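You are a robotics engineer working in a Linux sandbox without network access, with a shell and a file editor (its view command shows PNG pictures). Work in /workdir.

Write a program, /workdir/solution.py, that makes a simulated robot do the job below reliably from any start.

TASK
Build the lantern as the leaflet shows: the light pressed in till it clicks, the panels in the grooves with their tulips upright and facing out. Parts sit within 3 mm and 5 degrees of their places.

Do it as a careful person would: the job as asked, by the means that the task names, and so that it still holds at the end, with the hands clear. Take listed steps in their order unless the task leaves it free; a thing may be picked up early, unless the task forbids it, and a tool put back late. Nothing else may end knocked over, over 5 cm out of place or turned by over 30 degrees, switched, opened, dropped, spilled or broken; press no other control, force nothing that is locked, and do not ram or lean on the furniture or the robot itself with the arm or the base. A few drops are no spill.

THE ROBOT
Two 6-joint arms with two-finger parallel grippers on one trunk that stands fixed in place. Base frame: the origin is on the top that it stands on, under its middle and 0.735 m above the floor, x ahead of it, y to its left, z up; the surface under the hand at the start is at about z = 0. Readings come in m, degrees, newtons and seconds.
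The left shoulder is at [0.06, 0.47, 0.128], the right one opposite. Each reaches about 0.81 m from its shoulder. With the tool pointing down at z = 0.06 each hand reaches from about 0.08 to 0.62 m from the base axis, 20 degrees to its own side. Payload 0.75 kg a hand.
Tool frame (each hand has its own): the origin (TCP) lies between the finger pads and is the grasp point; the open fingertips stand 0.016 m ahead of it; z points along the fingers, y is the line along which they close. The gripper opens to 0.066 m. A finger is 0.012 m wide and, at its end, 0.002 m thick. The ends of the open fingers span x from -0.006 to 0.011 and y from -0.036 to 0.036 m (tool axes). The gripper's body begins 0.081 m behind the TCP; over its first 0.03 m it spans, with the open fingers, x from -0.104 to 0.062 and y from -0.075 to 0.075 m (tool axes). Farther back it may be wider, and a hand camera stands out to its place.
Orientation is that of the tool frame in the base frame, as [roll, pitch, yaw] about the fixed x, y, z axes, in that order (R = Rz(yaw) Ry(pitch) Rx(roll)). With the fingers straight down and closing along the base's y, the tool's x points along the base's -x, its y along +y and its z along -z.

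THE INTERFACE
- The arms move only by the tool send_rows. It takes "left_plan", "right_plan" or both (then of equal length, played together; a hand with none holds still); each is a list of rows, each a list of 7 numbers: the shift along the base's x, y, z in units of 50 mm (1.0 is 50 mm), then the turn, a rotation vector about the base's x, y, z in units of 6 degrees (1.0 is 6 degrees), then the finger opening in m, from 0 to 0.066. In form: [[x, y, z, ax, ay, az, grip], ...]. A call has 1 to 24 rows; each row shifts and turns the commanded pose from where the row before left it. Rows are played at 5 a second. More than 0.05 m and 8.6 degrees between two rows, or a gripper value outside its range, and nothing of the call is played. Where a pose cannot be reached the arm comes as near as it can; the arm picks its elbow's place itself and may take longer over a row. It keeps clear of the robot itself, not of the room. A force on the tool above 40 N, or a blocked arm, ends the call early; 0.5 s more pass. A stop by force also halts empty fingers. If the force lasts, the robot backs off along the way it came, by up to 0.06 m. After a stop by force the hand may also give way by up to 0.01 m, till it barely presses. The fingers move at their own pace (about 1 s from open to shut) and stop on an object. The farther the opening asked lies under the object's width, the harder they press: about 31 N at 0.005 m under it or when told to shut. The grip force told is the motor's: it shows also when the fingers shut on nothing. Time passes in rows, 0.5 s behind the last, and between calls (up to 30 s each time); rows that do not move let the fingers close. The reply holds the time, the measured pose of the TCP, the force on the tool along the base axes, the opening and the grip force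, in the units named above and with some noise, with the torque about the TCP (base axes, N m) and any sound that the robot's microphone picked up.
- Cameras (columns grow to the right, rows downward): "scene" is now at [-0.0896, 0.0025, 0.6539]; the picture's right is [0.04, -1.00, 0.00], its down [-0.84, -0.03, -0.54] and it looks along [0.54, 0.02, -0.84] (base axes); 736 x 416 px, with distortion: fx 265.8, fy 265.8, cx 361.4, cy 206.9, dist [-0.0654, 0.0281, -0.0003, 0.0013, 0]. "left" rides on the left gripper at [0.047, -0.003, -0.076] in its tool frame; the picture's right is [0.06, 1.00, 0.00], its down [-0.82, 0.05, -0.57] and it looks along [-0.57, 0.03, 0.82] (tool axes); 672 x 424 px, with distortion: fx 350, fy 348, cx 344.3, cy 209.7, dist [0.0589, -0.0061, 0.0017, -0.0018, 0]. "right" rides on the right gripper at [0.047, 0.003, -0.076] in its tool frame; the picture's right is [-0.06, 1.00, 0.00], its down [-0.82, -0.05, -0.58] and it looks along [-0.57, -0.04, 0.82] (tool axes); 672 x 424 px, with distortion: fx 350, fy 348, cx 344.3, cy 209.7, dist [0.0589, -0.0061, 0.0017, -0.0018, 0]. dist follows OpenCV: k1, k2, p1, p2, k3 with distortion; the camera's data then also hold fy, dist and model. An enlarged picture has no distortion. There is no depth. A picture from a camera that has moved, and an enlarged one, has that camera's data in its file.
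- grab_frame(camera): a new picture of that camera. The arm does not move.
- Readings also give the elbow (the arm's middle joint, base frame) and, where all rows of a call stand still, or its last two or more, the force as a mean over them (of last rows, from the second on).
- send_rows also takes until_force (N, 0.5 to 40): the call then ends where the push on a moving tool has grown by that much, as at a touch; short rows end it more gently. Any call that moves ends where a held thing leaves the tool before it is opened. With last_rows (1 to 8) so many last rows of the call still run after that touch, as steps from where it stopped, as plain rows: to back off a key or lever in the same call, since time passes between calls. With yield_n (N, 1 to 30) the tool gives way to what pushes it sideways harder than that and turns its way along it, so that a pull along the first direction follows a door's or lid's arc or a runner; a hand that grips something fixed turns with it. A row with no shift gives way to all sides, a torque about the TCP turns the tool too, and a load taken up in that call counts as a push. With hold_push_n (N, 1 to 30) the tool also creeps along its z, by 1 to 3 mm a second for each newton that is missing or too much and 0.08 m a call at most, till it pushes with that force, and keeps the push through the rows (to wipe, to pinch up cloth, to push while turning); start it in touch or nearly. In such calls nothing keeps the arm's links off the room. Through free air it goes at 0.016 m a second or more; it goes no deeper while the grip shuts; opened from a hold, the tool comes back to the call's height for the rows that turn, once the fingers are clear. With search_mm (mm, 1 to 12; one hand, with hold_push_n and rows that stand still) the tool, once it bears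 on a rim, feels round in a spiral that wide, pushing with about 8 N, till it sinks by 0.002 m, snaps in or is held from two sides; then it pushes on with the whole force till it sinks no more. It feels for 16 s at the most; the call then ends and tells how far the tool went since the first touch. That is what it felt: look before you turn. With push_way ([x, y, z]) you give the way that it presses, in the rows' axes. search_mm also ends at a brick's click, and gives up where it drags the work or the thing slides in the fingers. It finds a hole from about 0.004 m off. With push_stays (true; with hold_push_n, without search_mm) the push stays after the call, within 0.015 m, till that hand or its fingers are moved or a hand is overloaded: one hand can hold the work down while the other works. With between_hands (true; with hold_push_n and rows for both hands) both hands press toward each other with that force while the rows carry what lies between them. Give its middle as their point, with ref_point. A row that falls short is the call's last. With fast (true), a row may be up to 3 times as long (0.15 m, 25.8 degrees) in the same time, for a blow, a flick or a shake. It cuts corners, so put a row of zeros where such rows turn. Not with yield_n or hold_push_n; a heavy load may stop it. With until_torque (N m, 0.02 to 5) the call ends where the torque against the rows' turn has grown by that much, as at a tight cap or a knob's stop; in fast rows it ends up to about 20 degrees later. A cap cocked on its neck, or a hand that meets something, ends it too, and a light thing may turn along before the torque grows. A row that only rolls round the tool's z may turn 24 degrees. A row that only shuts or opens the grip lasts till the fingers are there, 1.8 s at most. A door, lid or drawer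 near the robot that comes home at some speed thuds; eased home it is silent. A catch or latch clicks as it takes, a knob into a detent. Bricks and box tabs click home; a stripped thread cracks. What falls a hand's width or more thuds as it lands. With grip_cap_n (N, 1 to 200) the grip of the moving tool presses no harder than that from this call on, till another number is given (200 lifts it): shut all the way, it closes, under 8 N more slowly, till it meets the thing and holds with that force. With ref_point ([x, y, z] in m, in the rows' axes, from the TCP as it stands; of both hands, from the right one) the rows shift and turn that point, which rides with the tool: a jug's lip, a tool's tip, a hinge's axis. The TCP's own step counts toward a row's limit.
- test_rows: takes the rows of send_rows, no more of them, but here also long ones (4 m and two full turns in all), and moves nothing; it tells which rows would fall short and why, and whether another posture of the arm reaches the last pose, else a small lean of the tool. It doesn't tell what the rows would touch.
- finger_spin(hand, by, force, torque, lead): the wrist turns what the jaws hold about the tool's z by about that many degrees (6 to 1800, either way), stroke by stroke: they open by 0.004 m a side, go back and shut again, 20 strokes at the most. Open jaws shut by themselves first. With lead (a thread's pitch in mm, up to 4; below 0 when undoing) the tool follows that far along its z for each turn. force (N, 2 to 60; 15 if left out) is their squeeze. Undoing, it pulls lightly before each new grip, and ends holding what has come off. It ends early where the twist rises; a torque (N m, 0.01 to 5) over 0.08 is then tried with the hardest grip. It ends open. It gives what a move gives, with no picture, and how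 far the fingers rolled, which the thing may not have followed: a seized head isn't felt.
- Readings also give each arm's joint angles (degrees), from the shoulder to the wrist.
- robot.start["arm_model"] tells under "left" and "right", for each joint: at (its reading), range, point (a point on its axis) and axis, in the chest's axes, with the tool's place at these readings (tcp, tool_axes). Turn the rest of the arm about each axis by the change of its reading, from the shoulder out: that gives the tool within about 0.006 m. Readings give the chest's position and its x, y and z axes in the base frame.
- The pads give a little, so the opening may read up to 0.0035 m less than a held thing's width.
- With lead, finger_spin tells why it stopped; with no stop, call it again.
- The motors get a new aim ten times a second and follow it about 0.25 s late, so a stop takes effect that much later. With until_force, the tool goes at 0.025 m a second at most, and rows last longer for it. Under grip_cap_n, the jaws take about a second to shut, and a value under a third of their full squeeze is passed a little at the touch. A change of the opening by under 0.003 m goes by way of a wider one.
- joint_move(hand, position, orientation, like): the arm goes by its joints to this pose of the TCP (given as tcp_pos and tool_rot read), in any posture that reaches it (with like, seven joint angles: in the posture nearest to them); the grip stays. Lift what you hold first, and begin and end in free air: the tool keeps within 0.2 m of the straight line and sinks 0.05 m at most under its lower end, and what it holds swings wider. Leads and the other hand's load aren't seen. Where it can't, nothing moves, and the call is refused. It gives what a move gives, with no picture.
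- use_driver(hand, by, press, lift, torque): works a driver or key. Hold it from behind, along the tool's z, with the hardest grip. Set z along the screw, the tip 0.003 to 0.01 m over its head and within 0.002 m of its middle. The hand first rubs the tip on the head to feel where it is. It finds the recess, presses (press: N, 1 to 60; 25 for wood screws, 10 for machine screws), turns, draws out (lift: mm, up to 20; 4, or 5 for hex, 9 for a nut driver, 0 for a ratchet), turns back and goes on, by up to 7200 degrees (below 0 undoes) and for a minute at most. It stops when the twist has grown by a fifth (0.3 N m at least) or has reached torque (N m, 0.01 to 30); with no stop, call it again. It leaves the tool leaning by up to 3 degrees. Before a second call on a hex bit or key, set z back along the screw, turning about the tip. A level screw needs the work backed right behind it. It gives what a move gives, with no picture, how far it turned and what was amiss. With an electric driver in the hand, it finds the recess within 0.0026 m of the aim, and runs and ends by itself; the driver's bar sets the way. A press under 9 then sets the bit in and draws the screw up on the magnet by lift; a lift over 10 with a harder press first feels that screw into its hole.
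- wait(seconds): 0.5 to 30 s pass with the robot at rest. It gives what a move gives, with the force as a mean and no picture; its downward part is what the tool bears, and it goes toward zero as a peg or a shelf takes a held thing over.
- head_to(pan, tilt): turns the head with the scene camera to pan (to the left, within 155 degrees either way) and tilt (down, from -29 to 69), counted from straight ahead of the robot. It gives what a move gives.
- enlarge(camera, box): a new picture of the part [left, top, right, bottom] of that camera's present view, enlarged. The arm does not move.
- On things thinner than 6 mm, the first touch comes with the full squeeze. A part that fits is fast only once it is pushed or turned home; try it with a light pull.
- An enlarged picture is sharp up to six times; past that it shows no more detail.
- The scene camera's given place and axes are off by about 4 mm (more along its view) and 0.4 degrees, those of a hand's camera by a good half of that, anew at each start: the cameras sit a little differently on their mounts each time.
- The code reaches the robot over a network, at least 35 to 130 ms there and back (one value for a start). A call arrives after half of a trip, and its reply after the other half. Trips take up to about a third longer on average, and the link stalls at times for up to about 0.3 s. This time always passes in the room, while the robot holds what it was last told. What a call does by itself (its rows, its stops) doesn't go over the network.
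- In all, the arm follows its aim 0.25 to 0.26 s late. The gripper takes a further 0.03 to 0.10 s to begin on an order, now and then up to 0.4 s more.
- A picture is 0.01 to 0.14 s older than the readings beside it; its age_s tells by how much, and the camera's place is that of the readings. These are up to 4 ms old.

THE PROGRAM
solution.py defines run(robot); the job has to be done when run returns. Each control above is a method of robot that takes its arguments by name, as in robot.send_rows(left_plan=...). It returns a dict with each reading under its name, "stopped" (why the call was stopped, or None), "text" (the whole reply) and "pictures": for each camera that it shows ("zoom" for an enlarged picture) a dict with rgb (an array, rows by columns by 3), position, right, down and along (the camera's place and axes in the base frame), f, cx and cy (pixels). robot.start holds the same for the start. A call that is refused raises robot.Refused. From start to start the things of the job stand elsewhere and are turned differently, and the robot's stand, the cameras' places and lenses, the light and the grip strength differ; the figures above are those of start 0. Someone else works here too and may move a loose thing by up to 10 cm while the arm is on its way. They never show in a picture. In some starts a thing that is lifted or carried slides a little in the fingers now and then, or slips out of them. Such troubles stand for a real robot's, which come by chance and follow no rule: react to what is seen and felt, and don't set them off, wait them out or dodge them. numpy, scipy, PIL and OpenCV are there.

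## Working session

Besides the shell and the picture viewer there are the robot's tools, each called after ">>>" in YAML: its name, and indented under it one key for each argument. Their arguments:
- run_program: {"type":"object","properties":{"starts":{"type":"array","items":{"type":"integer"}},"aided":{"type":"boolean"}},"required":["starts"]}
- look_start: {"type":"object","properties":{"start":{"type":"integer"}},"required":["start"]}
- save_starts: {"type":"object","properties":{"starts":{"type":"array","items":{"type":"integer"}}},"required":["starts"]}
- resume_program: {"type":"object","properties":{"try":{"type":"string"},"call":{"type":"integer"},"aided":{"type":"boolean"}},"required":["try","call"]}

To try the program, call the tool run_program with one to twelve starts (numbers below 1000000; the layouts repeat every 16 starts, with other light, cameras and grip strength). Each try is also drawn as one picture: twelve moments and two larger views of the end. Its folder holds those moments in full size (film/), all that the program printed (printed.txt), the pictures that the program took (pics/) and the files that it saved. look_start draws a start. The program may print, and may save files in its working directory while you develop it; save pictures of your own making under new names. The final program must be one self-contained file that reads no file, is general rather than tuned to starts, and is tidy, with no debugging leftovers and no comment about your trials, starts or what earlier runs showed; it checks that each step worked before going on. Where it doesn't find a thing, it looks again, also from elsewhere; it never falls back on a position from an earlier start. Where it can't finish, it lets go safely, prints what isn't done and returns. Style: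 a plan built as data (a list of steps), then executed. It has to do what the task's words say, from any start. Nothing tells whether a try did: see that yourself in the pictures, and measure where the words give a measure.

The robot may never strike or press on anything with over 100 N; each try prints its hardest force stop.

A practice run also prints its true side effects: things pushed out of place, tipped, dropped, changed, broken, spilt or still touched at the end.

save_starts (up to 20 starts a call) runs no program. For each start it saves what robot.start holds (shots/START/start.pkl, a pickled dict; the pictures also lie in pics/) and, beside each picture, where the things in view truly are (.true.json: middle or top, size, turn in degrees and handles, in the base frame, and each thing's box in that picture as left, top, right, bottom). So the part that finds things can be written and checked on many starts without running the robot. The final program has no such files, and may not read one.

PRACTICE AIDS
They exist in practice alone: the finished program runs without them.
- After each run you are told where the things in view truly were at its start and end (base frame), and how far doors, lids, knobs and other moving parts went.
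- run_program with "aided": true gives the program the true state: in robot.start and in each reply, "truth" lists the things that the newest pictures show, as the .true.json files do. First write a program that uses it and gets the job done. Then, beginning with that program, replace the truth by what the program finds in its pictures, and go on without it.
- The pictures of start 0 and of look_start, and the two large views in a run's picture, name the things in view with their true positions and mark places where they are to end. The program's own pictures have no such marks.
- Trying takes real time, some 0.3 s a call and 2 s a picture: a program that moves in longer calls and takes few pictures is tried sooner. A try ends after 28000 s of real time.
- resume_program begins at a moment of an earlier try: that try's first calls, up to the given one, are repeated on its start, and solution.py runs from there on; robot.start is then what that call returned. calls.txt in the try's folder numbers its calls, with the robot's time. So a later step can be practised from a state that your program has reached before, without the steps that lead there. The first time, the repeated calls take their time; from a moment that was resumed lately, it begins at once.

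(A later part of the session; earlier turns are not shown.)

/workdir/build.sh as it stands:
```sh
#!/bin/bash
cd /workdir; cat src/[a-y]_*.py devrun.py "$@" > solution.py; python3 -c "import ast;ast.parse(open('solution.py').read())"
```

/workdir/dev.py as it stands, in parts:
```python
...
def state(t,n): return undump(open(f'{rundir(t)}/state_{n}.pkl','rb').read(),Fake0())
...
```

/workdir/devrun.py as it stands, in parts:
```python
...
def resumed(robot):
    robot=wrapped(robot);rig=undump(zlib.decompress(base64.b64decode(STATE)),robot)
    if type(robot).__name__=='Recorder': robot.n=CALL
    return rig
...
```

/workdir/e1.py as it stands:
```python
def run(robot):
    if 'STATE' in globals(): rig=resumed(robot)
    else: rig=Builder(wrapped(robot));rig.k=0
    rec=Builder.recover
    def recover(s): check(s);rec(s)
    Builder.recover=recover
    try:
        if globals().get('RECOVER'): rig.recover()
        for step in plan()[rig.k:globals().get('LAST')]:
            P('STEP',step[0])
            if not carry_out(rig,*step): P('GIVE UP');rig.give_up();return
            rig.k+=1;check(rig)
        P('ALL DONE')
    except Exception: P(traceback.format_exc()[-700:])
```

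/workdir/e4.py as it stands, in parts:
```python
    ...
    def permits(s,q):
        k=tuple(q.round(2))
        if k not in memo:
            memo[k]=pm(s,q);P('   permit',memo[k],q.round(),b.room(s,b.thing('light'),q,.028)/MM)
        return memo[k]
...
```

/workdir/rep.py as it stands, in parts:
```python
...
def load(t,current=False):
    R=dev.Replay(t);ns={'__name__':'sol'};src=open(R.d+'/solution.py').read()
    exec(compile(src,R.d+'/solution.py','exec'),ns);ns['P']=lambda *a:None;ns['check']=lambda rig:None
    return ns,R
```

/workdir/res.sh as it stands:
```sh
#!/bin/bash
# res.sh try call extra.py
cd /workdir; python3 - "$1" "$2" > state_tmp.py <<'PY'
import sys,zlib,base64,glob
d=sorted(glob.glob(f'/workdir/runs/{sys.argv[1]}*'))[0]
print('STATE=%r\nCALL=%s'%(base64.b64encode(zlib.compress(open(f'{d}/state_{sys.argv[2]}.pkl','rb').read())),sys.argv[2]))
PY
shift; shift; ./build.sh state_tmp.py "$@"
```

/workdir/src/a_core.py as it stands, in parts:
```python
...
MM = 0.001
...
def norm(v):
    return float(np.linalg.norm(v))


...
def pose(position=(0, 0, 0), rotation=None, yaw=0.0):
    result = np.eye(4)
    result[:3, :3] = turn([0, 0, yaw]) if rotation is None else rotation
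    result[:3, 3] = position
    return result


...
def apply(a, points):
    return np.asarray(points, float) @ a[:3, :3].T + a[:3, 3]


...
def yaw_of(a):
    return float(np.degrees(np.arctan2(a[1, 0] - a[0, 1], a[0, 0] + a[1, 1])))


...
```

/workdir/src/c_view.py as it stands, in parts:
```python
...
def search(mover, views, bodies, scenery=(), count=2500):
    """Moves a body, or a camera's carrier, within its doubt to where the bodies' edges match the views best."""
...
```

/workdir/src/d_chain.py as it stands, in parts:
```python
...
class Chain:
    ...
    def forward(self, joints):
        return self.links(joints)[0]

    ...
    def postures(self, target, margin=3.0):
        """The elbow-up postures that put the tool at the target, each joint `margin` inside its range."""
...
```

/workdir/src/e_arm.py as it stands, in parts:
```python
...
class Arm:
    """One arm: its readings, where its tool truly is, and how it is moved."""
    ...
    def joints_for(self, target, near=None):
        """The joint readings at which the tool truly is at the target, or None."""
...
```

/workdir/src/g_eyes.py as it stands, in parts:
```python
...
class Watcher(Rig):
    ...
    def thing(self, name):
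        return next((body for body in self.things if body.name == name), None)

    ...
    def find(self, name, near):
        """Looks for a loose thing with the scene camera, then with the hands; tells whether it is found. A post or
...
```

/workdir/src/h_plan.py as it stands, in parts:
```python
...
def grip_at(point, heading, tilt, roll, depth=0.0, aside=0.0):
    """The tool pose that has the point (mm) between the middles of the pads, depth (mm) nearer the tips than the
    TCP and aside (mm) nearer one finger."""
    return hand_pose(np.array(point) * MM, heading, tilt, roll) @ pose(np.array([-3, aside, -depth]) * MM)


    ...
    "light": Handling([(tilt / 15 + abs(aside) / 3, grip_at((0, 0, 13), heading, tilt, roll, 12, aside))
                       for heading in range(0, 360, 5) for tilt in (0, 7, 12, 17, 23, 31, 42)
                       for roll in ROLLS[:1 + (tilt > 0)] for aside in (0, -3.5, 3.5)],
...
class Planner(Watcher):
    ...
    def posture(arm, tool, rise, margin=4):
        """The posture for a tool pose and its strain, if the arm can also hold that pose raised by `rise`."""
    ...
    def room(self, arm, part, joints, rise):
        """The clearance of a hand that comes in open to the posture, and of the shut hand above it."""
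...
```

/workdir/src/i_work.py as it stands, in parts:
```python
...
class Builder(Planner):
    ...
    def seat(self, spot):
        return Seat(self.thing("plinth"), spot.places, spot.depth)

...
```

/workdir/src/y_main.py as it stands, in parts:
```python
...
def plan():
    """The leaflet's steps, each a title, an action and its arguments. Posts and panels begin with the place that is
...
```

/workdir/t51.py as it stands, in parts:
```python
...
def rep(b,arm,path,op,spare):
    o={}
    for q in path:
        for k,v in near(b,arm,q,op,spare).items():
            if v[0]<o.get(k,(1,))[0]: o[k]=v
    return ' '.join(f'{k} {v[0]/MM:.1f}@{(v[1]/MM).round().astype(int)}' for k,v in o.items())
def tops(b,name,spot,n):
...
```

View /workdir/runs/029_start145/film/03_127s.png

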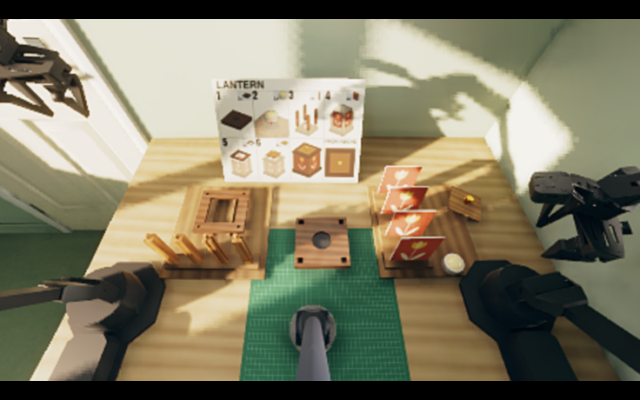

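```bash
cd /workdir && ./build.sh e1.py && cat > t52.py <<'E'
from t51 import *
b=state('029_start145',47);part=b.thing('light');arm=b.arms[1];seat=b.seat(plan()[1][3])
print(arm.chain.range.tolist(), part.where.round(3))
for tilt in (17,23,31,42):
  for heading in range(130,260,10):
    for roll in (0,180):
        g=pose(yaw=-yaw_of(part.where))@grip_at((0,0,13),heading,tilt,roll,12,0)
        q,s=b.posture(arm,part.where@g,.028)
        if q is None: print(tilt,heading,roll,'nopost',[x.round() for x in arm.chain.postures(part.where@g,-30)]);continue
        r=b.room(arm,part,q,.028)
        if r<-.008: continue
        ends=sorted((b.posture(arm,seat.base.where@p@g,.0245) for p in seat.places),key=lambda e:e[1])
        e=ends[0][0]
        print(tilt,heading,roll,q.round(),round(s,1),'room %.1f'%(r/MM),rep(b,arm,[q],.066,part),'| E',None if e is None else (e.round(),round(ends[0][1],1),round(b.room(arm,part,e,.0245)/MM,1)))
E
python3 t52.py 2>&1 | cut -c1-230
```

```text
[[-175.0, 175.0], [-104.0, 70.0], [2.0, 178.0], [-175.0, 175.0], [-105.0, 126.0], [-175.0, 175.0]] [[ 1.   -0.   -0.    0.15]
 [ 0.    1.    0.   -0.35]
 [ 0.   -0.    1.    0.01]
 [ 0.    0.    0.    1.  ]]
17 130 0 [  28.  -27.  158.   21.   55. -116.] 1.2 room 3.5 panel board 8.5@[ 11 -39  16] foot 3.5@[ 21  76 -70] | E (array([ 69.,  19., 100.,   8.,  44., -22.]), np.float64(0.4), np.float64(4.5))
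17 130 180 [ 26. -25. 157.  21.  54.  62.] 0.7 room 3.5 panel board 8.3@[-5 39 16] foot 3.5@[ -7 -76 -92] | E (array([ 72.,  42.,  61.,  -3.,  94., -14.]), np.float64(0.5), np.float64(4.2))
17 140 0 [  29.  -24.  156.   20.   56. -124.] 1.2 room 7.1 panel board 8.5@[ 11 -39  16] foot 6.9@[13 43  6] | E (array([73., 20., 99., -8., 46., 28.]), np.float64(0.4), np.float64(4.4))
17 140 180 [ 27. -23. 155.  20.  56.  54.] 0.6 room 6.5 panel board 8.3@[-5 39 16] foot 6.3@[ -9 -43   6] | E (array([68., 42., 62.,  6., 93., 16.]), np.float64(0.5), np.float64(4.3))
17 150 0 [  31.  -22.  154.   18.   58. -131.] 1.2 room 5.2 panel board 8.5@[ 11 -39  16] panel 5.4@[-28 -61 -41] foot 7.7@[13 43  6] | E (array([ 72.,  19., 100.,  -4.,  44.,  14.]), np.float64(0.4), np.float64(4.4))
17 150 180 [ 29. -21. 154.  18.  57.  47.] 0.6 room 7.6 panel board 8.3@[-5 39 16] panel 9.1@[ 30  61 -41] foot 7.4@[ -9 -43   6] | E (array([69., 42., 61.,  3., 94.,  8.]), np.float64(0.5), np.float64(4.2))
17 160 0 [  32.  -20.  153.   16.   59. -138.] 1.3 room 3.0 panel board 8.5@[ 11 -39  16] panel 3.3@[-25 -64 -44] foot 8.7@[-5 39 16] | E (array([ 71.,  19., 101.,   1.,  43.,  -1.]), np.float64(0.4), np.float64(4.5))
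17 160 180 [ 31. -19. 152.  16.  59.  40.] 0.5 room 3.1 panel board 8.3@[-5 39 16] panel 3.3@[ 30  61 -41] foot 8.8@[ 11 -39  16] | E (array([71., 42., 60.,  1., 94., -1.]), np.float64(0.5), np.float64(4.2))
17 170 0 [  34.  -19.  151.   14.   60. -145.] 1.4 room -2.6 panel board 8.5@[ 11 -39  16] panel -2.6@[-18 -66 -73] foot 8.9@[-5 39 16] | E (array([ 69.,  19., 100.,   5.,  44., -15.]), np.float64(0.4), np.float64(4.5))
17 170 180 [ 33. -17. 151.  14.  60.  34.] 0.5 room 2.0 panel board 8.3@[-5 39 16] panel 3.4@[ 24  66 -73] foot 9.1@[ 11 -39  16] | E (array([72., 42., 61., -2., 94., -9.]), np.float64(0.5), np.float64(4.2))
17 180 180 [ 36. -15. 149.  12.  61.  28.] 0.4 room -6.1 panel board 8.2@[-9 43  6] panel -6.1@[ 14  64 -76] foot 10.7@[ 11 -39  16] | E (array([ 73.,  42.,  62.,  -4.,  93., -18.]), np.float64(0.5), np.float64(4.2))
17 220 0 nopost [array([  48.,  -13.,  146.,    3.,   63., -173.]), array([  48.,  -13.,  146., -177.,  -63.,    7.])]
17 230 0 nopost [array([  51.,  -13.,  146.,    0.,   63., -179.]), array([  51.,  -13.,  146., -180.,  -63.,    1.])]
17 240 0 nopost [array([ 54., -13., 146.,  -2.,  63., 175.]), array([ 54., -13., 146., 178., -63.,  -5.])]
17 250 0 [ 56. -14. 148.  -4.  63. 167.] 2.4 room -4.5 panel board 8.6@[ 11 -33  16] panel -3.8@[ 40  -7 -91] foot 13.3@[-106  -17  -92] | E (array([ 71.,  19., 101.,   1.,  43.,  -1.]), np.float64(0.4), np.float64(4.5))
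23 130 0 [  20.  -24.  157.   26.   57. -127.] 1.3 room 3.5 panel board 7.9@[ 11 -39  16] foot 3.5@[  7  76 -81] | E (array([ 68.,  17., 106.,  12.,  36., -27.]), np.float64(0.5), np.float64(3.9))
23 130 180 [ 18. -22. 157.  26.  57.  51.] 0.7 room 3.5 panel board 7.6@[-5 39 16] foot 3.5@[ -7 -76 -70] | E (array([ 79.,  39.,  68., -17.,  88., -49.]), np.float64(0.5), np.float64(3.5))
23 140 0 [  22.  -21.  155.   24.   59. -134.] 1.3 room 6.2 panel board 7.9@[ 11 -39  16] foot 5.9@[13 43  6] | E (array([ 75.,  17., 105., -14.,  38.,  34.]), np.float64(0.5), np.float64(3.8))
23 140 180 [ 21. -19. 155.  24.  59.  44.] 0.6 room 5.5 panel board 7.6@[-5 39 16] foot 5.2@[ -9 -43   6] | E (array([62., 38., 70., 20., 86., 52.]), np.float64(0.5), np.float64(3.6))
23 150 0 [  25.  -18.  153.   22.   61. -140.] 1.3 room 7.2 panel board 7.9@[ 11 -39  16] panel 11.5@[-28 -61 -41] foot 6.9@[13 43  6] | E (array([ 73.,  17., 106.,  -8.,  35.,  17.]), np.float64(0.5), np.float64(3.9))
23 150 180 [ 23. -16. 152.  22.  60.  39.] 0.5 room 6.7 panel board 7.6@[-5 39 16] foot 6.5@[ -9 -43   6] | E (array([63., 40., 66., 18., 90., 44.]), np.float64(0.5), np.float64(3.6))
23 160 0 [  27.  -16.  151.   20.   62. -145.] 1.4 room 3.9 panel board 7.9@[ 11 -39  16] panel 4.1@[-28 -61 -41] foot 8.9@[-5 39 16] | E (array([ 71.,  16., 106.,   1.,  34.,  -1.]), np.float64(0.5), np.float64(3.9))
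23 160 180 [ 26. -14. 150.  19.  62.  34.] 0.5 room 5.6 panel board 7.6@[-5 39 16] panel 5.8@[ 30  61 -41] foot 8.9@[ 11 -39  16] | E (array([ 77.,  43.,  62., -13.,  94., -38.]), np.float64(0.5), np.float64(3.5))
23 170 0 [  30.  -14.  149.   17.   64. -151.] 1.5 room 3.8 panel board 7.9@[ 11 -39  16] panel 4.2@[-21 -65 -45] foot 9.1@[-5 39 16] | E (array([ 69.,  17., 106.,   9.,  35., -18.]), np.float64(0.5), np.float64(3.9))
23 170 180 [ 29. -12. 148.  17.  63.  28.] 0.4 room 2.4 panel board 7.6@[-5 39 16] panel 4.1@[ -21   76 -103] foot 9.3@[ 11 -39  16] | E (array([ 78.,  40.,  66., -16.,  90., -46.]), np.float64(0.5), np.float64(3.5))
23 180 0 [  33.  -12.  148.   14.   65. -156.] 1.6 room -4.3 panel board 7.9@[ 11 -39  16] panel -4.3@[-17 -64 -75] foot 10.5@[-5 39 16] | E (array([ 67.,  17., 105.,  16.,  37., -35.]), np.float64(0.5), np.float64(3.9))
23 180 180 [ 33. -11. 147.  14.  64.  23.] 0.4 room -0.9 panel board 7.6@[-5 39 16] panel -0.0@[ 21  76 -70] foot 10.8@[ 11 -39  16] | E (array([ 79.,  38.,  71., -18.,  85., -53.]), np.float64(0.5), np.float64(3.4))
23 210 0 nopost [array([  44.,   -8.,  144.,    6.,   67., -169.]), array([  44.,   -8.,  144., -174.,  -67.,   11.])]
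23 220 0 nopost [array([  47.,   -8.,  143.,    3.,   67., -174.]), array([  47.,   -8.,  143., -177.,  -67.,    6.])]
23 230 0 nopost [array([  51.,   -7.,  143.,    0.,   68., -179.]), array([  51.,   -7.,  143., -180.,  -68.,    1.])]
23 240 0 nopost [array([ 54.,  -8., 143.,  -3.,  68., 176.]), array([ 54.,  -8., 143., 177., -68.,  -4.])]
23 250 0 [ 57.  -9. 144.  -5.  67. 169.] 2.7 room -4.5 panel board 8.0@[11 33 16] panel -3.4@[  19   -9 -117] | E (array([ 71.,  16., 106.,   1.,  34.,  -1.]), np.float64(0.5), np.float64(3.9))
31 130 0 [  12.  -18.  157.   32.   61. -140.] 1.5 room 3.5 panel board 7.2@[ 11 -39  16] foot 3.7@[ -7  76 -81] | E (array([ 79.,  16., 109., -34.,  34.,  63.]), np.float64(0.8), np.float64(3.1))
31 130 180 [ 10. -16. 156.  31.  61.  39.] 0.6 room 3.5 panel board 6.8@[-5 39 16] foot 3.9@[ -9 -43   6] | E (array([ 81.,  44.,  63., -23.,  95., -48.]), np.float64(0.6), np.float64(2.7))
31 140 0 [  15.  -15.  154.   29.   63. -144.] 1.4 room 5.1 panel board 7.2@[ 11 -39  16] foot 4.8@[13 43  6] | E (array([ 76.,  15., 112., -28.,  28.,  47.]), np.float64(0.8), np.float64(3.2))
31 140 180 [ 14. -13. 153.  29.  63.  34.] 0.6 room 4.4 panel board 6.8@[-5 39 16] foot 4.2@[ -9 -43   6] | E (array([ 82.,  40.,  69., -25.,  89., -54.]), np.float64(0.6), np.float64(2.6))
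31 150 0 [  18.  -12.  151.   26.   65. -149.] 1.4 room 6.2 panel board 7.2@[ 11 -39  16] foot 6.0@[13 43  6] | E (array([ 62.,  17., 108.,  37.,  37., -71.]), np.float64(0.8), np.float64(3.3))
31 150 180 [ 17. -10. 151.  26.  64.  30.] 0.5 room 5.9 panel board 6.8@[-5 39 16] foot 5.7@[ -9 -43   6] | E (array([ 83.,  37.,  75., -28.,  82., -60.]), np.float64(0.6), np.float64(2.6))
31 160 0 [  22.   -9.  149.   23.   67. -153.] 1.5 room 7.3 panel board 7.2@[ 11 -39  16] panel 9.7@[-28 -61 -41] foot 8.5@[13 43  6] | E (array([ 81.,  20., 104., -37.,  44.,  80.]), np.float64(0.8), np.float64(3.1))
31 160 180 [ 21.  -8. 148.  22.  66.  26.] 0.4 room 6.9 panel board 6.8@[-5 39 16] panel 12.9@[ 30  61 -41] foot 8.5@[ -9 -43   6] | E (array([ 84.,  33.,  82., -31.,  76., -67.]), np.float64(0.6), np.float64(-0.9))
31 170 0 [  26.   -7.  146.   19.   68. -157.] 1.6 room 2.2 panel board 7.2@[ 11 -39  16] panel 2.3@[ 18 -78 -99] foot 9.5@[-5 39 16] | E (array([ 80.,  17., 108., -36.,  37.,  69.]), np.float64(0.8), np.float64(3.1))
31 170 180 [ 25.  -6. 146.  19.  68.  23.] 0.4 room 2.1 panel board 6.8@[-5 39 16] panel 2.3@[-18  78 -88] foot 9.6@[ 11 -39  16] | E (array([ 80.,  45.,  59., -21.,  98., -45.]), np.float64(0.6), np.float64(2.7))
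31 180 0 [  30.   -6.  144.   16.   70. -161.] 1.8 room -4.8 panel board 7.1@[ 15 -48  -4] panel 3.1@[-19 -64 -47] foot 10.8@[-5 39 16] | E (array([ 77.,  16., 111., -32.,  31.,  56.]), np.float64(0.8), np.float64(3.2))
31 190 0 [  34.   -4.  143.   13.   71. -165.] 2.1 room -3.7 panel board 6.0@[ 15 -48  -4] panel -1.8@[-19 -60 -77] foot 13.3@[-5 39 16] | E (array([ 75.,  14., 112., -23.,  25.,  38.]), np.float64(0.8), np.float64(3.2))
31 190 180 [ 34.  -3. 142.  13.  70.  15.] 0.3 room -2.3 panel board 4.5@[-12  48  -4] panel -0.8@[ 21  76 -70] foot 13.6@[ 11 -39  16] | E (array([ 83.,  38.,  72., -27.,  86., -57.]), np.float64(0.6), np.float64(2.6))
31 210 0 nopost [array([  42.,   -1.,  139.,    7.,   73., -171.]), array([  42.,   -1.,  139., -173.,  -73.,    9.])]
31 220 0 nopost [array([  47.,   -1.,  139.,    3.,   73., -175.]), array([  47.,   -1.,  139., -177.,  -73.,    5.])]
31 230 0 nopost [array([  51.,   -1.,  139.,    0.,   73., -179.]), array([  51.,   -1.,  139., -180.,  -73.,    1.])]
31 240 0 nopost [array([ 55.,  -1., 139.,  -3.,  73., 176.]), array([ 55.,  -1., 139., 177., -73.,  -4.])]
42 130 0 [   2.   -8.  155.   36.   67. -153.] 1.6 room 4.2 panel board 6.5@[ 11 -39  16] foot 4.1@[13 43  6] | E (array([ 87.,  30.,  91., -45.,  69., 113.]), np.float64(1.1), np.float64(-21.2))
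42 130 180 [  1.  -6. 155.  36.  66.  26.] 0.6 room 3.5 panel board 6.0@[-5 39 16] foot 3.5@[ 21 -76 -70] | E (array([55., 44., 68., 36., 93., 53.]), np.float64(0.7), np.float64(2.1))
42 140 0 [   7.   -5.  152.   32.   69. -155.] 1.7 room 4.2 panel board 6.5@[ 11 -39  16] foot 4.1@[13 43  6] | E (array([ 87.,  26.,  98., -49.,  60., 109.]), np.float64(1.1), np.float64(-19.3))
42 140 180 [  6.  -3. 151.  32.  68.  24.] 0.5 room 3.9 panel board 6.0@[-5 39 16] foot 3.8@[ -9 -43   6] | E (array([ 85.,  46.,  63., -33.,  97., -52.]), np.float64(0.7), np.float64(1.8))
42 150 0 [  12.   -3.  148.   29.   71. -158.] 1.7 room 5.5 panel board 6.5@[ 11 -39  16] foot 5.4@[13 43  6] | E (array([ 87.,  23., 104., -53.,  52., 105.]), np.float64(1.2), np.float64(2.4))
42 150 180 [ 11.  -1. 147.  29.  70.  22.] 0.4 room 4.8 panel board 6.0@[-5 39 16] lid 13.0@[-118   21 -100] foot 4.6@[-12 -48  -4] | E (array([ 86.,  41.,  72., -36.,  89., -56.]), np.float64(0.7), np.float64(-6.8))
42 160 0 [  17.   -0.  145.   25.   73. -160.] 1.8 room 6.6 panel board 6.5@[ 11 -39  16] panel 13.1@[  2 -89 -71] foot 8.1@[13 43  6] | E (array([ 87.,  36.,  80., -40.,  81., 119.]), np.float64(1.1), np.float64(-12.2))
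42 160 180 [ 16.   2. 144.  25.  72.  19.] 0.4 room 6.1 panel board 6.0@[-5 39 16] lid 12.5@[-106   17 -104] panel 13.1@[  4  89 -71] foot 7.3@[-12 -48  -4] | E (array([ 87.,  37.,  80., -40.,  81., -60.]), np.float64(0.7), np.flo
42 170 0 [  21.    2.  142.   22.   75. -163.] 1.9 room 2.1 panel board 6.5@[ 11 -39  16] panel 2.3@[ 21 -78 -71] foot 10.4@[-5 39 16] | E (array([ 87.,  32.,  87., -43.,  73., 115.]), np.float64(1.1), np.float64(-19.3))
42 170 180 [ 21.   3. 142.  22.  74.  17.] 0.3 room 2.1 panel board 5.9@[-5 39 16] lid 12.3@[-106  -17 -104] panel 2.3@[-15  78 -71] foot 10.3@[ 11 -39  16] | E (array([55., 42., 72., 38., 89., 55.]), np.float64(0.7), np.float64(2
42 200 0 nopost [array([  36.,    7.,  135.,   11.,   79., -170.]), array([  36.,    7.,  135., -169.,  -79.,   10.])]
42 210 0 nopost [array([  41.,    8.,  134.,    7.,   80., -173.]), array([  41.,    8.,  134., -173.,  -80.,    7.])]
42 220 0 nopost [array([  46.,    8.,  133.,    4.,   81., -176.]), array([  46.,    8.,  133., -176.,  -81.,    4.])]
42 230 0 nopost [array([  51.,    8.,  133.,    0.,   81., -180.]), array([  51.,    8.,  133., -180.,  -81.,    0.])]
42 240 0 nopost [array([ 55.,   8., 133.,  -3.,  81., 177.]), array([ 55.,   8., 133., 177., -81.,  -3.])]
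42 250 0 nopost [array([ 60.,   8., 134.,  -7.,  80., 174.]), array([ 60.,   8., 134., 173., -80.,  -6.])]
```

```bash
cd /workdir && python3 - <<'E'
import pickle,re,collections
f=open('runs/031_start145/log.pkl','rb');L=[]
while True:
    try: L.append(pickle.load(f))
    except EOFError: break
T=[d['text'] for n,k,d in L if n=='test_rows']
P=[l.strip() for l in open('runs/031_start145/out.txt') if 'permit' in l]
print(len(T),len(P));print(T[0][:900])
import numpy as np
rows=[]
for p,t in zip(P,T):
    q=[float(x) for x in re.search(r'\[(.*)\]',p).group(1).split()]
    m=re.findall(r'row (\d+)[^.]*?([\d.]+) m',t)
    rows.append((q,p.split()[-1],t))
rows.sort(key=lambda r:(r[0][2],r[0][0]))
for q,r,t in rows[::5]: print(q,r,t[t.find('would fall'):][:110].replace('\n',' '))
E
```

```text
245 245
right hand would fall short: row 7 (row 7: the arm would meet the robot's body; short by 0.066 m and 0.0 degrees; no clear posture reaches the last pose from here)
[19.0, 3.0, 142.0, 24.0, 73.0, 18.0] 4.35 would fall short: row 7 (row 7: the arm would meet the robot's body; short by 0.045 m and 0.0 degrees; no clea
[19.0, 3.0, 143.0, 23.0, 73.0, 18.0] 6.07 would fall short: row 7 (row 7: the arm would meet the robot's body; short by 0.061 m and 0.0 degrees; no clea
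[18.0, 1.0, 144.0, 23.0, 74.0, -162.0] 6.61 would fall short: row 7 (row 7: the arm would meet the robot's body; short by 0.067 m and 0.0 degrees; no clea
[17.0, 0.0, 145.0, 26.0, 73.0, -160.0] 6.63 would fall short: row 7 (row 7: the arm would meet the robot's body; short by 0.056 m and 0.0 degrees; no clea
[24.0, -6.0, 146.0, 21.0, 67.0, 25.0] 4.32 would fall short: row 7 (row 7: the arm would meet the robot's body; short by 0.047 m and 0.0 degrees; no clea
[12.0, -0.0, 147.0, 29.0, 70.0, 22.0] 6.14 would fall short: row 7 (row 7: the arm would meet the robot's body; short by 0.063 m and 0.0 degrees; no clea
[23.0, -7.0, 147.0, 21.0, 67.0, 24.0] 6.41 would fall short: row 7 (row 7: the arm would meet the robot's body; short by 0.065 m and 0.0 degrees; no clea
[12.0, -2.0, 148.0, 29.0, 71.0, -157.0] 6.67 would fall short: row 7 (row 7: the arm would meet the robot's body; short by 0.061 m and 0.0 degrees; no clea
[24.0, -8.0, 148.0, 21.0, 67.0, -155.0] 5.44 would fall short: row 7 (row 7: the arm would meet the robot's body; short by 0.062 m and 0.0 degrees; no clea
[9.0, -2.0, 149.0, 31.0, 69.0, 23.0] 5.53 would fall short: row 7 (row 7: the arm would meet the robot's body; short by 0.063 m and 0.0 degrees; no clea
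[21.0, -10.0, 149.0, 24.0, 66.0, -150.0] 7.34 would fall short: row 7 (row 7: the arm would meet the robot's body; short by 0.055 m and 0.0 degrees; no clea
[30.0, -14.0, 149.0, 17.0, 64.0, -151.0] 3.84 would fall short: row 7 (row 7: the arm would meet the robot's body; short by 0.061 m and 0.0 degrees; no clea
[19.0, -9.0, 150.0, 24.0, 66.0, 28.0] 3.9 would fall short: row 7 (row 7: the arm would meet the robot's body; short by 0.066 m and 0.0 degrees; no clea
[29.0, -15.0, 150.0, 18.0, 63.0, -148.0] 3.77 would fall short: row 7 (row 7: the arm would meet the robot's body; short by 0.061 m and 0.0 degrees; no clea
[16.0, -11.0, 151.0, 27.0, 63.0, 33.0] 6.97 would fall short: row 7 (row 7: the arm would meet the robot's body; short by 0.061 m and 0.0 degrees; no clea
[25.0, -15.0, 151.0, 21.0, 61.0, 36.0] 7.7 would fall short: row 7 (row 7: the arm would meet the robot's body; short by 0.059 m and 0.0 degrees; no clea
[32.0, -18.0, 151.0, 15.0, 59.0, 37.0] 3.74 would fall short: row 7 (row 7: the arm would meet the robot's body; short by 0.059 m and 0.0 degrees; no clea
[5.0, -4.0, 152.0, 34.0, 67.0, 25.0] 4.66 would fall short: row 7 (row 7: the arm would meet the robot's body; short by 0.064 m and 0.0 degrees; no clea
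[18.0, -12.0, 152.0, 25.0, 65.0, -149.0] 3.51 would fall short: row 7 (row 7: the arm would meet the robot's body; short by 0.067 m and 0.0 degrees; no clea
[27.0, -16.0, 152.0, 19.0, 62.0, -146.0] 5.87 would fall short: row 7 (row 7: the arm would meet the robot's body; short by 0.065 m and 0.0 degrees; no clea
[33.0, -19.0, 152.0, 15.0, 59.0, -142.0] 1.84 would fall short: row 7 (row 7: the arm would meet the robot's body; short by 0.061 m and 0.0 degrees; no clea
[5.0, -7.0, 153.0, 34.0, 68.0, -154.0] 4.06 would fall short: row 7 (row 7: the arm would meet the robot's body; short by 0.067 m and 0.0 degrees; no clea
[16.0, -14.0, 153.0, 27.0, 64.0, -147.0] 3.09 would fall short: row 7 (row 7: the arm would meet the robot's body; short by 0.067 m and 0.0 degrees; no clea
[25.0, -17.0, 153.0, 21.0, 62.0, -143.0] 5.53 would fall short: row 7 (row 7: the arm would meet the robot's body; short by 0.065 m and 0.0 degrees; no clea
[32.0, -21.0, 153.0, 16.0, 59.0, -139.0] 5.6 would fall short: row 7 (row 7: the arm would meet the robot's body; short by 0.065 m and 0.0 degrees; no clea
[2.0, -6.0, 154.0, 36.0, 66.0, 26.0] 4.63 would fall short: row 7 (row 7: the arm would meet the robot's body; short by 0.064 m and 0.0 degrees; no clea
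[21.0, -18.0, 154.0, 25.0, 58.0, 45.0] 7.75 would fall short: row 7 (row 7: the arm would meet the robot's body; short by 0.06 m and 0.0 degrees; no clear
[24.0, -19.0, 154.0, 22.0, 61.0, -140.0] 4.92 would fall short: row 7 (row 7: the arm would meet the robot's body; short by 0.065 m and 0.0 degrees; no clea
[31.0, -22.0, 154.0, 17.0, 59.0, -135.0] 5.75 would fall short: row 7 (row 7: the arm would meet the robot's body; short by 0.065 m and 0.0 degrees; no clea
[35.0, -23.0, 154.0, 13.0, 56.0, 51.0] 2.02 would fall short: row 7 (row 7: the arm would meet the robot's body; short by 0.059 m and 0.0 degrees; no clea
[11.0, -15.0, 155.0, 30.0, 62.0, 36.0] 1.96 would fall short: row 7 (row 7: the arm would meet the robot's body; short by 0.069 m and 0.0 degrees; no clea
[20.0, -20.0, 155.0, 24.0, 59.0, 44.0] 3.8 would fall short: row 7 (row 7: the arm would meet the robot's body; short by 0.068 m and 0.0 degrees; no clea
[27.0, -23.0, 155.0, 20.0, 56.0, 54.0] 6.51 would fall short: row 7 (row 7: the arm would meet the robot's body; short by 0.066 m and 0.0 degrees; no clea
[30.0, -23.0, 155.0, 19.0, 57.0, -128.0] 7.42 would fall short: row 7 (row 7: the arm would meet the robot's body; short by 0.064 m and 0.0 degrees; no clea
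[34.0, -24.0, 155.0, 15.0, 54.0, 59.0] 8.96 would fall short: row 7 (row 7: the arm would meet the robot's body; short by 0.056 m and 0.0 degrees; no clea
[36.0, -25.0, 155.0, 13.0, 56.0, -128.0] 5.32 would fall short: row 7 (row 7: the arm would meet the robot's body; short by 0.064 m and 0.0 degrees; no clea
[-0.0, -8.0, 156.0, 38.0, 65.0, 27.0] 3.22 would fall short: row 7 (row 7: the arm would meet the robot's body; short by 0.064 m and 0.0 degrees; no clea
[12.0, -17.0, 156.0, 30.0, 63.0, -142.0] 2.93 would fall short: row 7 (row 7: the arm would meet the robot's body; short by 0.067 m and 0.0 degrees; no clea
[22.0, -21.0, 156.0, 26.0, 58.0, -130.0] 8.07 would fall short: row 7 (row 7: the arm would meet the robot's body; short by 0.059 m and 0.0 degrees; no clea
[29.0, -24.0, 156.0, 20.0, 56.0, -124.0] 7.12 would fall short: row 7 (row 7: the arm would meet the robot's body; short by 0.065 m and 0.0 degrees; no clea
[33.0, -26.0, 156.0, 16.0, 53.0, 67.0] 8.98 would fall short: row 7 (row 7: the arm would meet the robot's body; short by 0.058 m and 0.0 degrees; no clea
[35.0, -27.0, 156.0, 14.0, 55.0, -119.0] 5.98 would fall short: row 7 (row 7: the arm would meet the robot's body; short by 0.064 m and 0.0 degrees; no clea
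[40.0, -26.0, 156.0, 10.0, 52.0, 73.0] 1.71 would fall short: row 7 (row 7: the arm would meet the robot's body; short by 0.056 m and 0.0 degrees; no clea
[20.0, -24.0, 157.0, 26.0, 57.0, -127.0] 3.53 would fall short: row 7 (row 7: the arm would meet the robot's body; short by 0.065 m and 0.0 degrees; no clea
[26.0, -25.0, 157.0, 20.0, 56.0, 57.0] 3.19 would fall short: row 7 (row 7: the arm would meet the robot's body; short by 0.068 m and 0.0 degrees; no clea
[32.0, -27.0, 157.0, 15.0, 54.0, 67.0] 3.22 would fall short: row 7 (row 7: the arm would meet the robot's body; short by 0.066 m and 0.0 degrees; no clea
[35.0, -28.0, 157.0, 16.0, 53.0, -106.0] 6.99 would fall short: row 7 (row 7: the arm would meet the robot's body; short by 0.056 m and 0.0 degrees; no clea
[93.0, -18.0, 157.0, -31.0, 60.0, -42.0] 1.95 would fall short: row 7 (row 7: the arm would meet the robot's body; short by 0.067 m and 0.0 degrees; no clea
[28.0, -27.0, 158.0, 21.0, 55.0, -116.0] 3.47 would fall short: row 7 (row 7: the arm would meet the robot's body; short by 0.064 m and 0.0 degrees; no clea
```

```bash
cd /workdir && cat > e5.py <<'E'
def run(robot):
    b=resumed(robot);part=b.thing('light');arm=b.arms[1]
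    b.fixtures=[f for f in b.fixtures if f.name!='foot']
    for roll in (0,180):
      P('roll',roll)
      for heading in range(190,290,5):
        o=[]
        for tilt in (0,4,7,10,13,17):
            g=pose(yaw=-yaw_of(part.where))@grip_at((0,0,13),heading,tilt,roll,12,0)
            q=arm.joints_for(part.where@g,np.array([0,0,90,0,60,0]))
            if q is None or q[4]<0: o.append('     --     ');continue
            r=b.room(arm,part,q,.028)
            o.append('%5.1f%s%5d '%(r/MM,' ' if r<.0005 else '+' if arm.permits(q) else 'x',q[5]))
        P(heading,'|'.join(o))
E
./res.sh 029_start145 47 e5.py
```

```text
(no output)
```

>>> resume_program:
  try: "029_start145"
  call: 47

```text
start 145: the program ran to its end; ended at 92 s after 11 calls; force stops 0; side effects: none; picture: runs/032_start145/film.png
truly, at the start (base frame, m): lantern plinth middle [0.216, -0.025, 0.014], turned -90.0 degrees; grooved post middle [0.161, 0.351, 0.089], turned 0.0 degrees; tulip panel middle [0.164, -0.245, 0.073], turned -90.0 degrees; grooved post middle [0.161, 0.287, 0.089], turned 0.0 degrees; tulip panel middle [0.234, -0.245, 0.073], turned -90.0 degrees; grooved post middle [0.161, 0.223, 0.089], turned -180.0 degrees; tulip panel middle [0.304, -0.245, 0.073], turned -90.0 degrees; grooved post middle [0.161, 0.159, 0.089], turned -90.0 degrees; tulip panel middle [0.374, -0.245, 0.073], turned -90.0 degrees; top frame middle [0.311, 0.255, 0.026], turned -90.0 degrees; lantern lid middle [0.338, -0.457, 0.025], turned 66.0 degrees; puck light middle [0.149, -0.358, 0.023], turned 121.0 degrees; lantern leaflet middle [0.526, 0.065, 0.133], turned -91.0 degrees; post board middle [0.266, 0.255, 0.013], turned -90.0 degrees; panel board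 middle [0.266, -0.305, 0.013], turned -90.0 degrees
truly, at the end (base frame, m): lantern plinth middle [0.216, -0.025, 0.014], turned -90.0 degrees; grooved post middle [0.161, 0.351, 0.089], turned 0.0 degrees; tulip panel middle [0.164, -0.245, 0.073], turned -90.0 degrees; grooved post middle [0.161, 0.287, 0.089], turned 0.0 degrees; tulip panel middle [0.234, -0.245, 0.073], turned -90.0 degrees; grooved post middle [0.161, 0.223, 0.089], turned -180.0 degrees; tulip panel middle [0.304, -0.245, 0.073], turned -90.0 degrees; grooved post middle [0.161, 0.159, 0.089], turned -90.0 degrees; tulip panel middle [0.374, -0.245, 0.073], turned -90.0 degrees; top frame middle [0.311, 0.255, 0.026], turned -90.0 degrees; lantern lid middle [0.338, -0.457, 0.025], turned 66.0 degrees; puck light middle [0.149, -0.358, 0.023], turned 121.0 degrees; panel board middle [0.266, -0.305, 0.013], turned -90.0 degrees; post board middle [0.266, 0.255, 0.013], turned -90.0 degrees
```

```bash
cd /workdir && cat runs/032*/out.txt
```

```text
roll 0
190 -30.7  -139 |-12.6  -145 | -7.6  -148 |-12.8  -151 |-13.1  -154 |-13.2  -157 
195 -30.6  -144 |-12.5  -149 | -3.3  -152 | -8.6  -155 |-11.6  -157 |-11.7  -160 
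200 -30.5  -149 |-12.4  -154 | -5.0  -156 | -6.1  -159 | -9.8  -161 |-11.3  -163 
205 -30.4  -154 |-12.4  -158 | -0.5  -160 | -5.9  -162 | -7.6  -164 |-10.9  -166 
210 -30.3  -160 |-12.5  -163 |  0.3  -164 | -1.6  -166 | -6.6  -167 | -9.2  -169 
215 -30.1  -165 |-12.7  -167 |  0.0  -168 |  2.5+ -170 | -3.2  -171 | -5.4  -172 
220 -30.0  -170 |-13.0  -171 | -0.4  -172 |  5.5+ -173 |  0.5+ -174 |     --     
225      --     |     --     |     --     |     --     |     --     |     --     
230      --     |     --     |     --     |     --     |     --     |     --     
235      --     |     --     |     --     |     --     |     --     |     --     
240 -28.9   169 |-14.7   170 | -3.3   171 |  6.7+  171 |  6.1+  172 | -1.2   173 
245 -28.6   163 |-15.3   165 | -4.3   167 |  1.1+  168 |  1.2+  169 | -1.2   170 
250 -28.3   158 |-16.1   161 | -5.5   163 | -4.2   164 | -4.5   166 | -4.5   167 
255 -27.9   153 |-16.8   157 | -6.8   159 | -5.5   161 | -8.0   162 | -8.4   164 
260 -27.6   148 |-17.7   152 | -8.3   155 | -5.5   157 | -7.9   159 | -8.5   161 
265 -27.3   143 |-18.6   148 | -9.8   151 | -3.9   153 | -4.8   156 | -4.5   158 
270 -27.0   138 |-19.6   143 |-11.5   147 | -1.7   150 |  1.4+  152 | -0.9   155 
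275 -26.6   133 |-20.7   139 |-13.3   143 | -4.0   146 |  6.5x  149 | -1.0   152 
280 -26.3   128 |-21.8   134 |-15.2   138 | -6.5   142 |  3.9x  145 | -1.5   149 
285 -26.0   123 |-22.9   130 |-17.2   134 | -9.2   138 |  0.8x  142 | -3.5   146 
roll 180
190 -23.0    39 | -7.6    33 |-13.2    30 |-13.3    27 |-13.0    25 |-12.4    22 
195 -23.1    34 | -5.3    29 | -8.5    26 |-12.1    24 |-11.9    21 |-11.7    19 
200 -23.1    29 | -5.4    25 | -6.0    22 | -9.6    20 |-10.8    18 |-12.3    16 
205 -23.2    24 | -5.5    20 | -4.5    18 | -8.2    17 |-10.3    15 |-12.8    13 
210 -23.4    19 | -5.8    16 |-11.9    15 |-13.3    13 |-13.3    12 |-13.2    10 
215 -23.5    14 | -6.2    12 |-11.2    11 |-17.9    10 |-19.8     9 |-22.6     7 
220 -23.7     9 | -6.6     8 |-11.2     7 |-17.8     6 |-19.9     5 |-22.0     5 
225 -23.9     4 | -7.2     4 |-11.9     3 |-12.9     3 |-15.9     2 |-22.7     2 
230 -24.1     0 | -7.9     0 | -3.8     0 | -9.7     0 |-12.9     0 |-16.1     0 
235 -24.3    -4 | -8.7    -4 | -3.1    -3 | -6.9    -3 | -9.0    -3 |-11.4    -3 
240 -24.6    -9 | -9.6    -8 | -3.1    -7 | -6.6    -7 |-11.8    -6 |-14.5    -5 
245 -24.8   -14 |-10.6   -12 | -8.1   -11 | -8.1   -10 |-11.6    -9 |-19.1    -8 
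250 -25.1   -19 |-14.9   -16 |-14.9   -15 |-10.3   -14 |-10.5   -12 |-19.3   -11 
255 -25.4   -24 |-17.2   -21 |-18.1   -19 |-18.2   -17 |-17.1   -16 |-18.8   -14 
260 -25.7   -29 |-17.3   -25 |-21.5   -23 |-24.2   -21 |-19.7   -19 |-23.8   -17 
265 -26.1   -34 |-17.3   -29 |-20.6   -26 |-20.6   -24 |-19.7   -22 |-22.2   -20 
270 -26.4   -39 |-17.0   -34 |-12.6   -30 |-12.9   -28 |-12.9   -25 |-18.4   -22 
275 -26.7   -43 |-18.6   -38 | -9.9   -34 | -6.5   -31 |-12.7   -28 |-13.3   -25 
280 -27.0   -48 |-20.2   -42 |-12.3   -38 | -7.6   -35 | -8.0   -32 | -7.9   -28 
285 -27.4   -53 |-21.9   -47 |-14.7   -42 | -5.4   -39 | -2.8   -35 | -3.6   -31 
```

```bash
cd /workdir && sed -i 's/for tilt in (0, 7, 12, 17, 23, 31, 42)/for tilt in (0, 7, 9, 11, 13, 17, 23, 31, 42)/' src/h_plan.py && ./build.sh e1.py && ls runs/02[5-9]_start{65,81,97,113}/state_* 2>/dev/null | tr '\n' ' ' | cut -c1-1500; cat dev.py | head -60
```

```text
runs/025_start65/state_107.pkl runs/025_start65/state_152.pkl runs/025_start65/state_201.pkl runs/025_start65/state_256.pkl runs/025_start65/state_46.pkl runs/025_start65/state_56.pkl runs/025_start81/state_109.pkl runs/025_start81/state_149.pkl runs/025_start81/state_193.pkl runs/025_start81/state_237.pkl runs/025_start81/state_273.pkl runs/025_start81/state_321.pkl runs/025_start81/state_372.pkl runs/025_start81/state_423.pkl runs/025_start81/state_45.pkl runs/025_start81/state_515.pkl runs/025_start81/state_550.pkl runs/025_start81/state_592.pkl runs/025_start81/state_598.pkl runs/025_start81/state_97.pkl runs/026_start113/state_156.pkl runs/026_start113/state_170.pkl runs/026_start113/state_210.pkl runs/026_start113/state_255.pkl runs/026_start113/state_293.pkl runs/026_start113/state_350.pkl runs/026_start113/state_449.pkl runs/026_start113/state_45.pkl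 runs/026_start113/state_499.pkl runs/026_start113/state_548.pkl runs/026_start113/state_596.pkl runs/026_start113/state_635.pkl runs/026_start113/state_677.pkl runs/026_start113/state_683.pkl runs/026_start113/state_80.pkl runs/026_start97/state_107.pkl runs/026_start97/state_120.pkl runs/026_start97/state_173.pkl runs/026_start97/state_214.pkl runs/026_start97/state_254.pkl runs/026_start97/state_294.pkl runs/026_start97/state_395.pkl runs/026_start97/state_447.pkl runs/026_start97/state_45.pkl runs/026_start97/state_492.pkl runs/026_start97/state_542.pkl runs/026_start97/state_551.pkl runs/026_start97/state_601.pkl runs
import glob,json,pickle,sys,time
from PIL import Image
for _f in sorted(glob.glob('/workdir/src/[a-y]_*.py')): exec(compile(open(_f).read(),_f,'exec'))
np.set_printoptions(precision=2,suppress=True,linewidth=200)
def loadpic(path):
    path=path.replace('.png','')
    d=json.load(open(path+'.json'));d['rgb']=np.array(Image.open(path+'.png').convert('RGB'));return d
def draw(view,bodies,scenery=(),scale=1,col=(0,255,255)):
    im=cv2.resize(view.rgb,None,fx=scale,fy=scale,interpolation=cv2.INTER_CUBIC)
    for b in bodies:
        t=Trace(view,b,list(bodies)+list(scenery),spacing=3)
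        for p in t.pixels(): cv2.circle(im,tuple(np.round((p+0.5)*scale-0.5).astype(int)),1,col,-1)
    return im
def save(ims,cols=2,name='/workdir/pics/m.png',scale=1):
    if isinstance(ims,np.ndarray): ims=[ims];cols=1
    h=max(i.shape[0] for i in ims);w=max(i.shape[1] for i in ims)
    o=np.zeros((h*((len(ims)+cols-1)//cols),w*cols,3),np.uint8)
    for k,i in enumerate(ims): o[(k//cols)*h:(k//cols)*h+i.shape[0],(k%cols)*w:(k%cols)*w+i.shape[1]]=i
    if scale!=1:o=cv2.resize(o,None,fx=scale,fy=scale,interpolation=cv2.INTER_AREA)
    Image.fromarray(o).save(name)
def told(r,h): return pose(r[h+'_tcp_pos'],Rotation.from_euler('xyz',r[h+'_tool_rot'],degrees=True).as_matrix())
def fit_params(make,p0,pd,groups,scenery=(),sig=(4,3,2,1.2,0.9,0.9),priors=None):
    """groups: (views, body)"""
    p=np.array(p0,float);n=len(p);pri=priors or [b.where for _,b in groups]
    for s in sig:
      for it in range(2):
        N=n+6*len(groups);H=np.zeros((N,N));g=np.zeros(N)
        H[:n,:n]=np.diag(1/np.array(pd,float)**2);g[:n]=H[:n,:n]@(np.array(p0)-p)
        sh=make(*p);alt=[make(*(p+1e-5*e)) for e in np.eye(n)]
        for i,(vs,b) in enumerate(groups):
            b.shape=sh;w=b.where
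            sl=slice(n+6*i,n+6*i+6);P=np.linalg.inv(b.doubt);H[sl,sl]+=P;g[sl]+=P@gap(w,pri[i])
            for v in vs:
                t=Trace(v,b,scenery,spacing=3)
                if len(t)<3: continue
                t.feel(int(2.5*s)+1);off,wt=t.residuals(s)
                J=np.zeros((len(t),N));J[:,sl]=t.slopes(w[:3,3])
                mid=apply(w,sh.corners().mean(0)) if len(sh.solids) else w[:3,3]
                eye=apply(inverse(w),v.place[:3,3]);step=3*norm(mid-v.place[:3,3])/v.focal[0]
                allp=sh.edge_points(eye,step)[0]
                idx=[np.argmin(((allp-q)**2).sum(1)) for q in t.points]
                for k in range(n):
                    a=alt[k].edge_points(eye,step)[0]
                    if len(a)==len(allp): J[:,k]=((v.project(apply(w,a[idx]))-t.origin)*t.normal).sum(1)/1e-5
                wt=wt/s**2/np.sqrt(np.bincount(t.numbers)[t.numbers])
                H+=J.T@(J*wt[:,None]);g+=J.T@(off*wt)
        d=np.linalg.solve(H,g);p+=d[:n]
        for i,(_,b) in enumerate(groups): b.where=nudged(b.where,d[n+6*i:n+6*i+6])
    return p,np.sqrt(np.diag(np.linalg.inv(H)))[:n]
def truth(s):
    T={}
    for c in('scene','left','right'):
        for x in json.load(open(f'/workdir/shots/{s%16}/pics/000_{c}.true.json'))['things']:
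            L=T.setdefault(x['name'],[])
            if all(y['centre']!=x['centre'] for y in L): L.append(x)
    return T
exec(open('/workdir/devrun.py').read())
def P(*a): print(*[round(float(x),2) if isinstance(x,(float,np.floating)) else x for x in a],flush=True)
def rundir(t): return sorted(glob.glob(f'/workdir/runs/{t}*'),key=len)[0]
def readlog(t):
```

```bash
cd /workdir && cat > t53.py <<'E'
from t51 import *
def permits(s,q):
    if q[2]<128: return True
    t=s.chain.forward(q);return min(norm((apply(t,(3,y,.006*0+0) if 0 else (0.003,y,0.006))-s.chain.shoulder)[:2]) for y in(-.039,.039))>LIM
Arm.permits=permits
t,n=sys.argv[1],int(sys.argv[2])
b=state(t,n);arm=b.arms[1];part=b.thing('light')
LIM=0.1205
if t.endswith('145'):
  for h,ti in((270,13),(275,13),(215,10)):
    q=arm.joints_for(part.where@pose(yaw=-yaw_of(part.where))@grip_at((0,0,13),h,ti,0,12,0),np.array([0,0,90,0,60,0]));x=arm.chain.forward(q)
    print(h,[norm((apply(x,(0.003,y,0.006))-arm.chain.shoulder)[:2]) for y in(-.039,.039)])
print(t,part.where[:3,3],[f.shape.solids[0,0,0] for f in b.fixtures if f.name=='wall']);t0=time.time()
tops(b,'light',plan()[1][3],4);print(time.time()-t0)
E
(for a in "029_start145 47" "026_start97 45" "026_start113 45" "025_start81 45" "025_start65 46"; do python3 t53.py $a > /tmp/o_${a// /_}.txt 2>&1 & done; wait); cat /tmp/o_02*.txt | cut -c1-250
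```

```text
Still running in the background as job /tmp/bash_jobs.1000/c3f10fe0eef6 (pid 28618).
```

```bash
cd /workdir && nproc; sleep 60; cat /tmp/o_02*.txt | cut -c1-250; top -bn1 | head -12
```

```text
2
025_start65 [ 0.15 -0.35  0.01] [np.float64(0.6300000000000001), np.float64(0.6440000000000001)]
r5.9 t13 tilt 13 [ 0. -0. 25.] [ 61. -19. 151.  -8.  59. 150.] [73. 22. 96. -6. 50. 25.] | S panel board 8.4@[11 39 16] panel 5.6@[  37   22 -100] foot 9.8@[-99 -26 -90] | E plinth 4.9@[ 11 -39  16] q3 up 94.0
025_start81 [ 0.15 -0.36  0.01] [np.float64(0.6460000000000001), np.float64(0.6460000000000001)]
r4.0 t11 tilt 11 [ 0. -1. 25.] [ 60. -22. 152.  -7.  58. 148.] [72. 22. 94. -4. 53. 24.] | S panel board 8.3@[11 39 16] panel 9.5@[ 47  20 -87] foot 9.4@[-99 -26 -90] | E plinth 5.1@[ 11 -39  16] q3 up 92.0
026_start113 [ 0.15 -0.35  0.01] [np.float64(0.6220000000000001), np.float64(0.6400000000000001)]
r8.8 t11 tilt 11 [-1. -0. 25.] [  47.  -20.  151.    4.   59. -171.] [ 70.  22.  94.   3.  53. -12.] | S panel board 8.5@[ 11 -39  16] panel 2.4@[ 32 -44 -53] foot 4.5@[-106   17  -92] | E plinth 5.1@[11 39 16] q3 up 92.0
026_start97 [ 0.15 -0.35  0.01] [np.float64(0.6340000000000001), np.float64(0.6540000000000001)]
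r4.6 t13 tilt 13 [ 0. -0. 25.] [ 61. -20. 152.  -8.  59. 150.] [ 68.  22.  96.   8.  51. -32.] | S panel board 8.0@[11 33 16] panel 6.9@[  39   21 -100] foot 13.2@[-99 -26 -90] | E plinth 4.9@[ 11 -39  16] q3 up 93.0
270 [0.1267469803215669, 0.1747742224560732]
275 [0.12374775646164217, 0.17687847622157926]
215 [0.16199707720460044, 0.1415804358939274]
029_start145 [ 0.15 -0.35  0.01] [np.float64(0.6320000000000001), np.float64(0.6520000000000001)]
r4.7 t13 tilt 13 [ 0. -0. 25.] [ 60. -19. 151.  -8.  59. 149.] [ 68.  22.  95.   8.  52. -32.] | S panel board 9.0@[11 33 16] panel 6.7@[ 39  19 -99] | E plinth 4.9@[ 11 -39  16] q3 up 93.0
top - 10:29:47 up  8:43,  0 users,  load average: 5.04, 4.50, 2.86
Tasks: 87 total, 6 running, 81 sleep, 0 d-sleep, 0 stopped, 0 zombie
%Cpu(s):100.0 us,  0.0 sy,  0.0 ni,  0.0 id,  0.0 wa,  0.0 hi,  0.0 si,  0.0 st 
MiB Mem :   3984.7 total,   3157.0 free,    667.8 used,    427.5 buff/cache     
MiB Swap:      0.0 total,      0.0 free,      0.0 used.   3317.0 avail Mem 

  PID USER      PR  NI    VIRT    RES    SHR S  %CPU  %MEM     TIME+ COMMAND
28623 agent     20   0  505420 106152  49792 R  39.5   2.6   4:15.13 python3.13
28624 agent     20   0  505640 106680  50168 R  39.5   2.6   4:15.96 python3.13
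28625 agent     20   0  506460 106640  50104 R  39.5   2.6   4:15.67 python3.13
28626 agent     20   0  505460 106252  49820 R  39.5   2.6   4:15.80 python3.13
28622 agent     20   0  506912 107608  49876 R  34.6   2.6   4:16.08 python3.13
```

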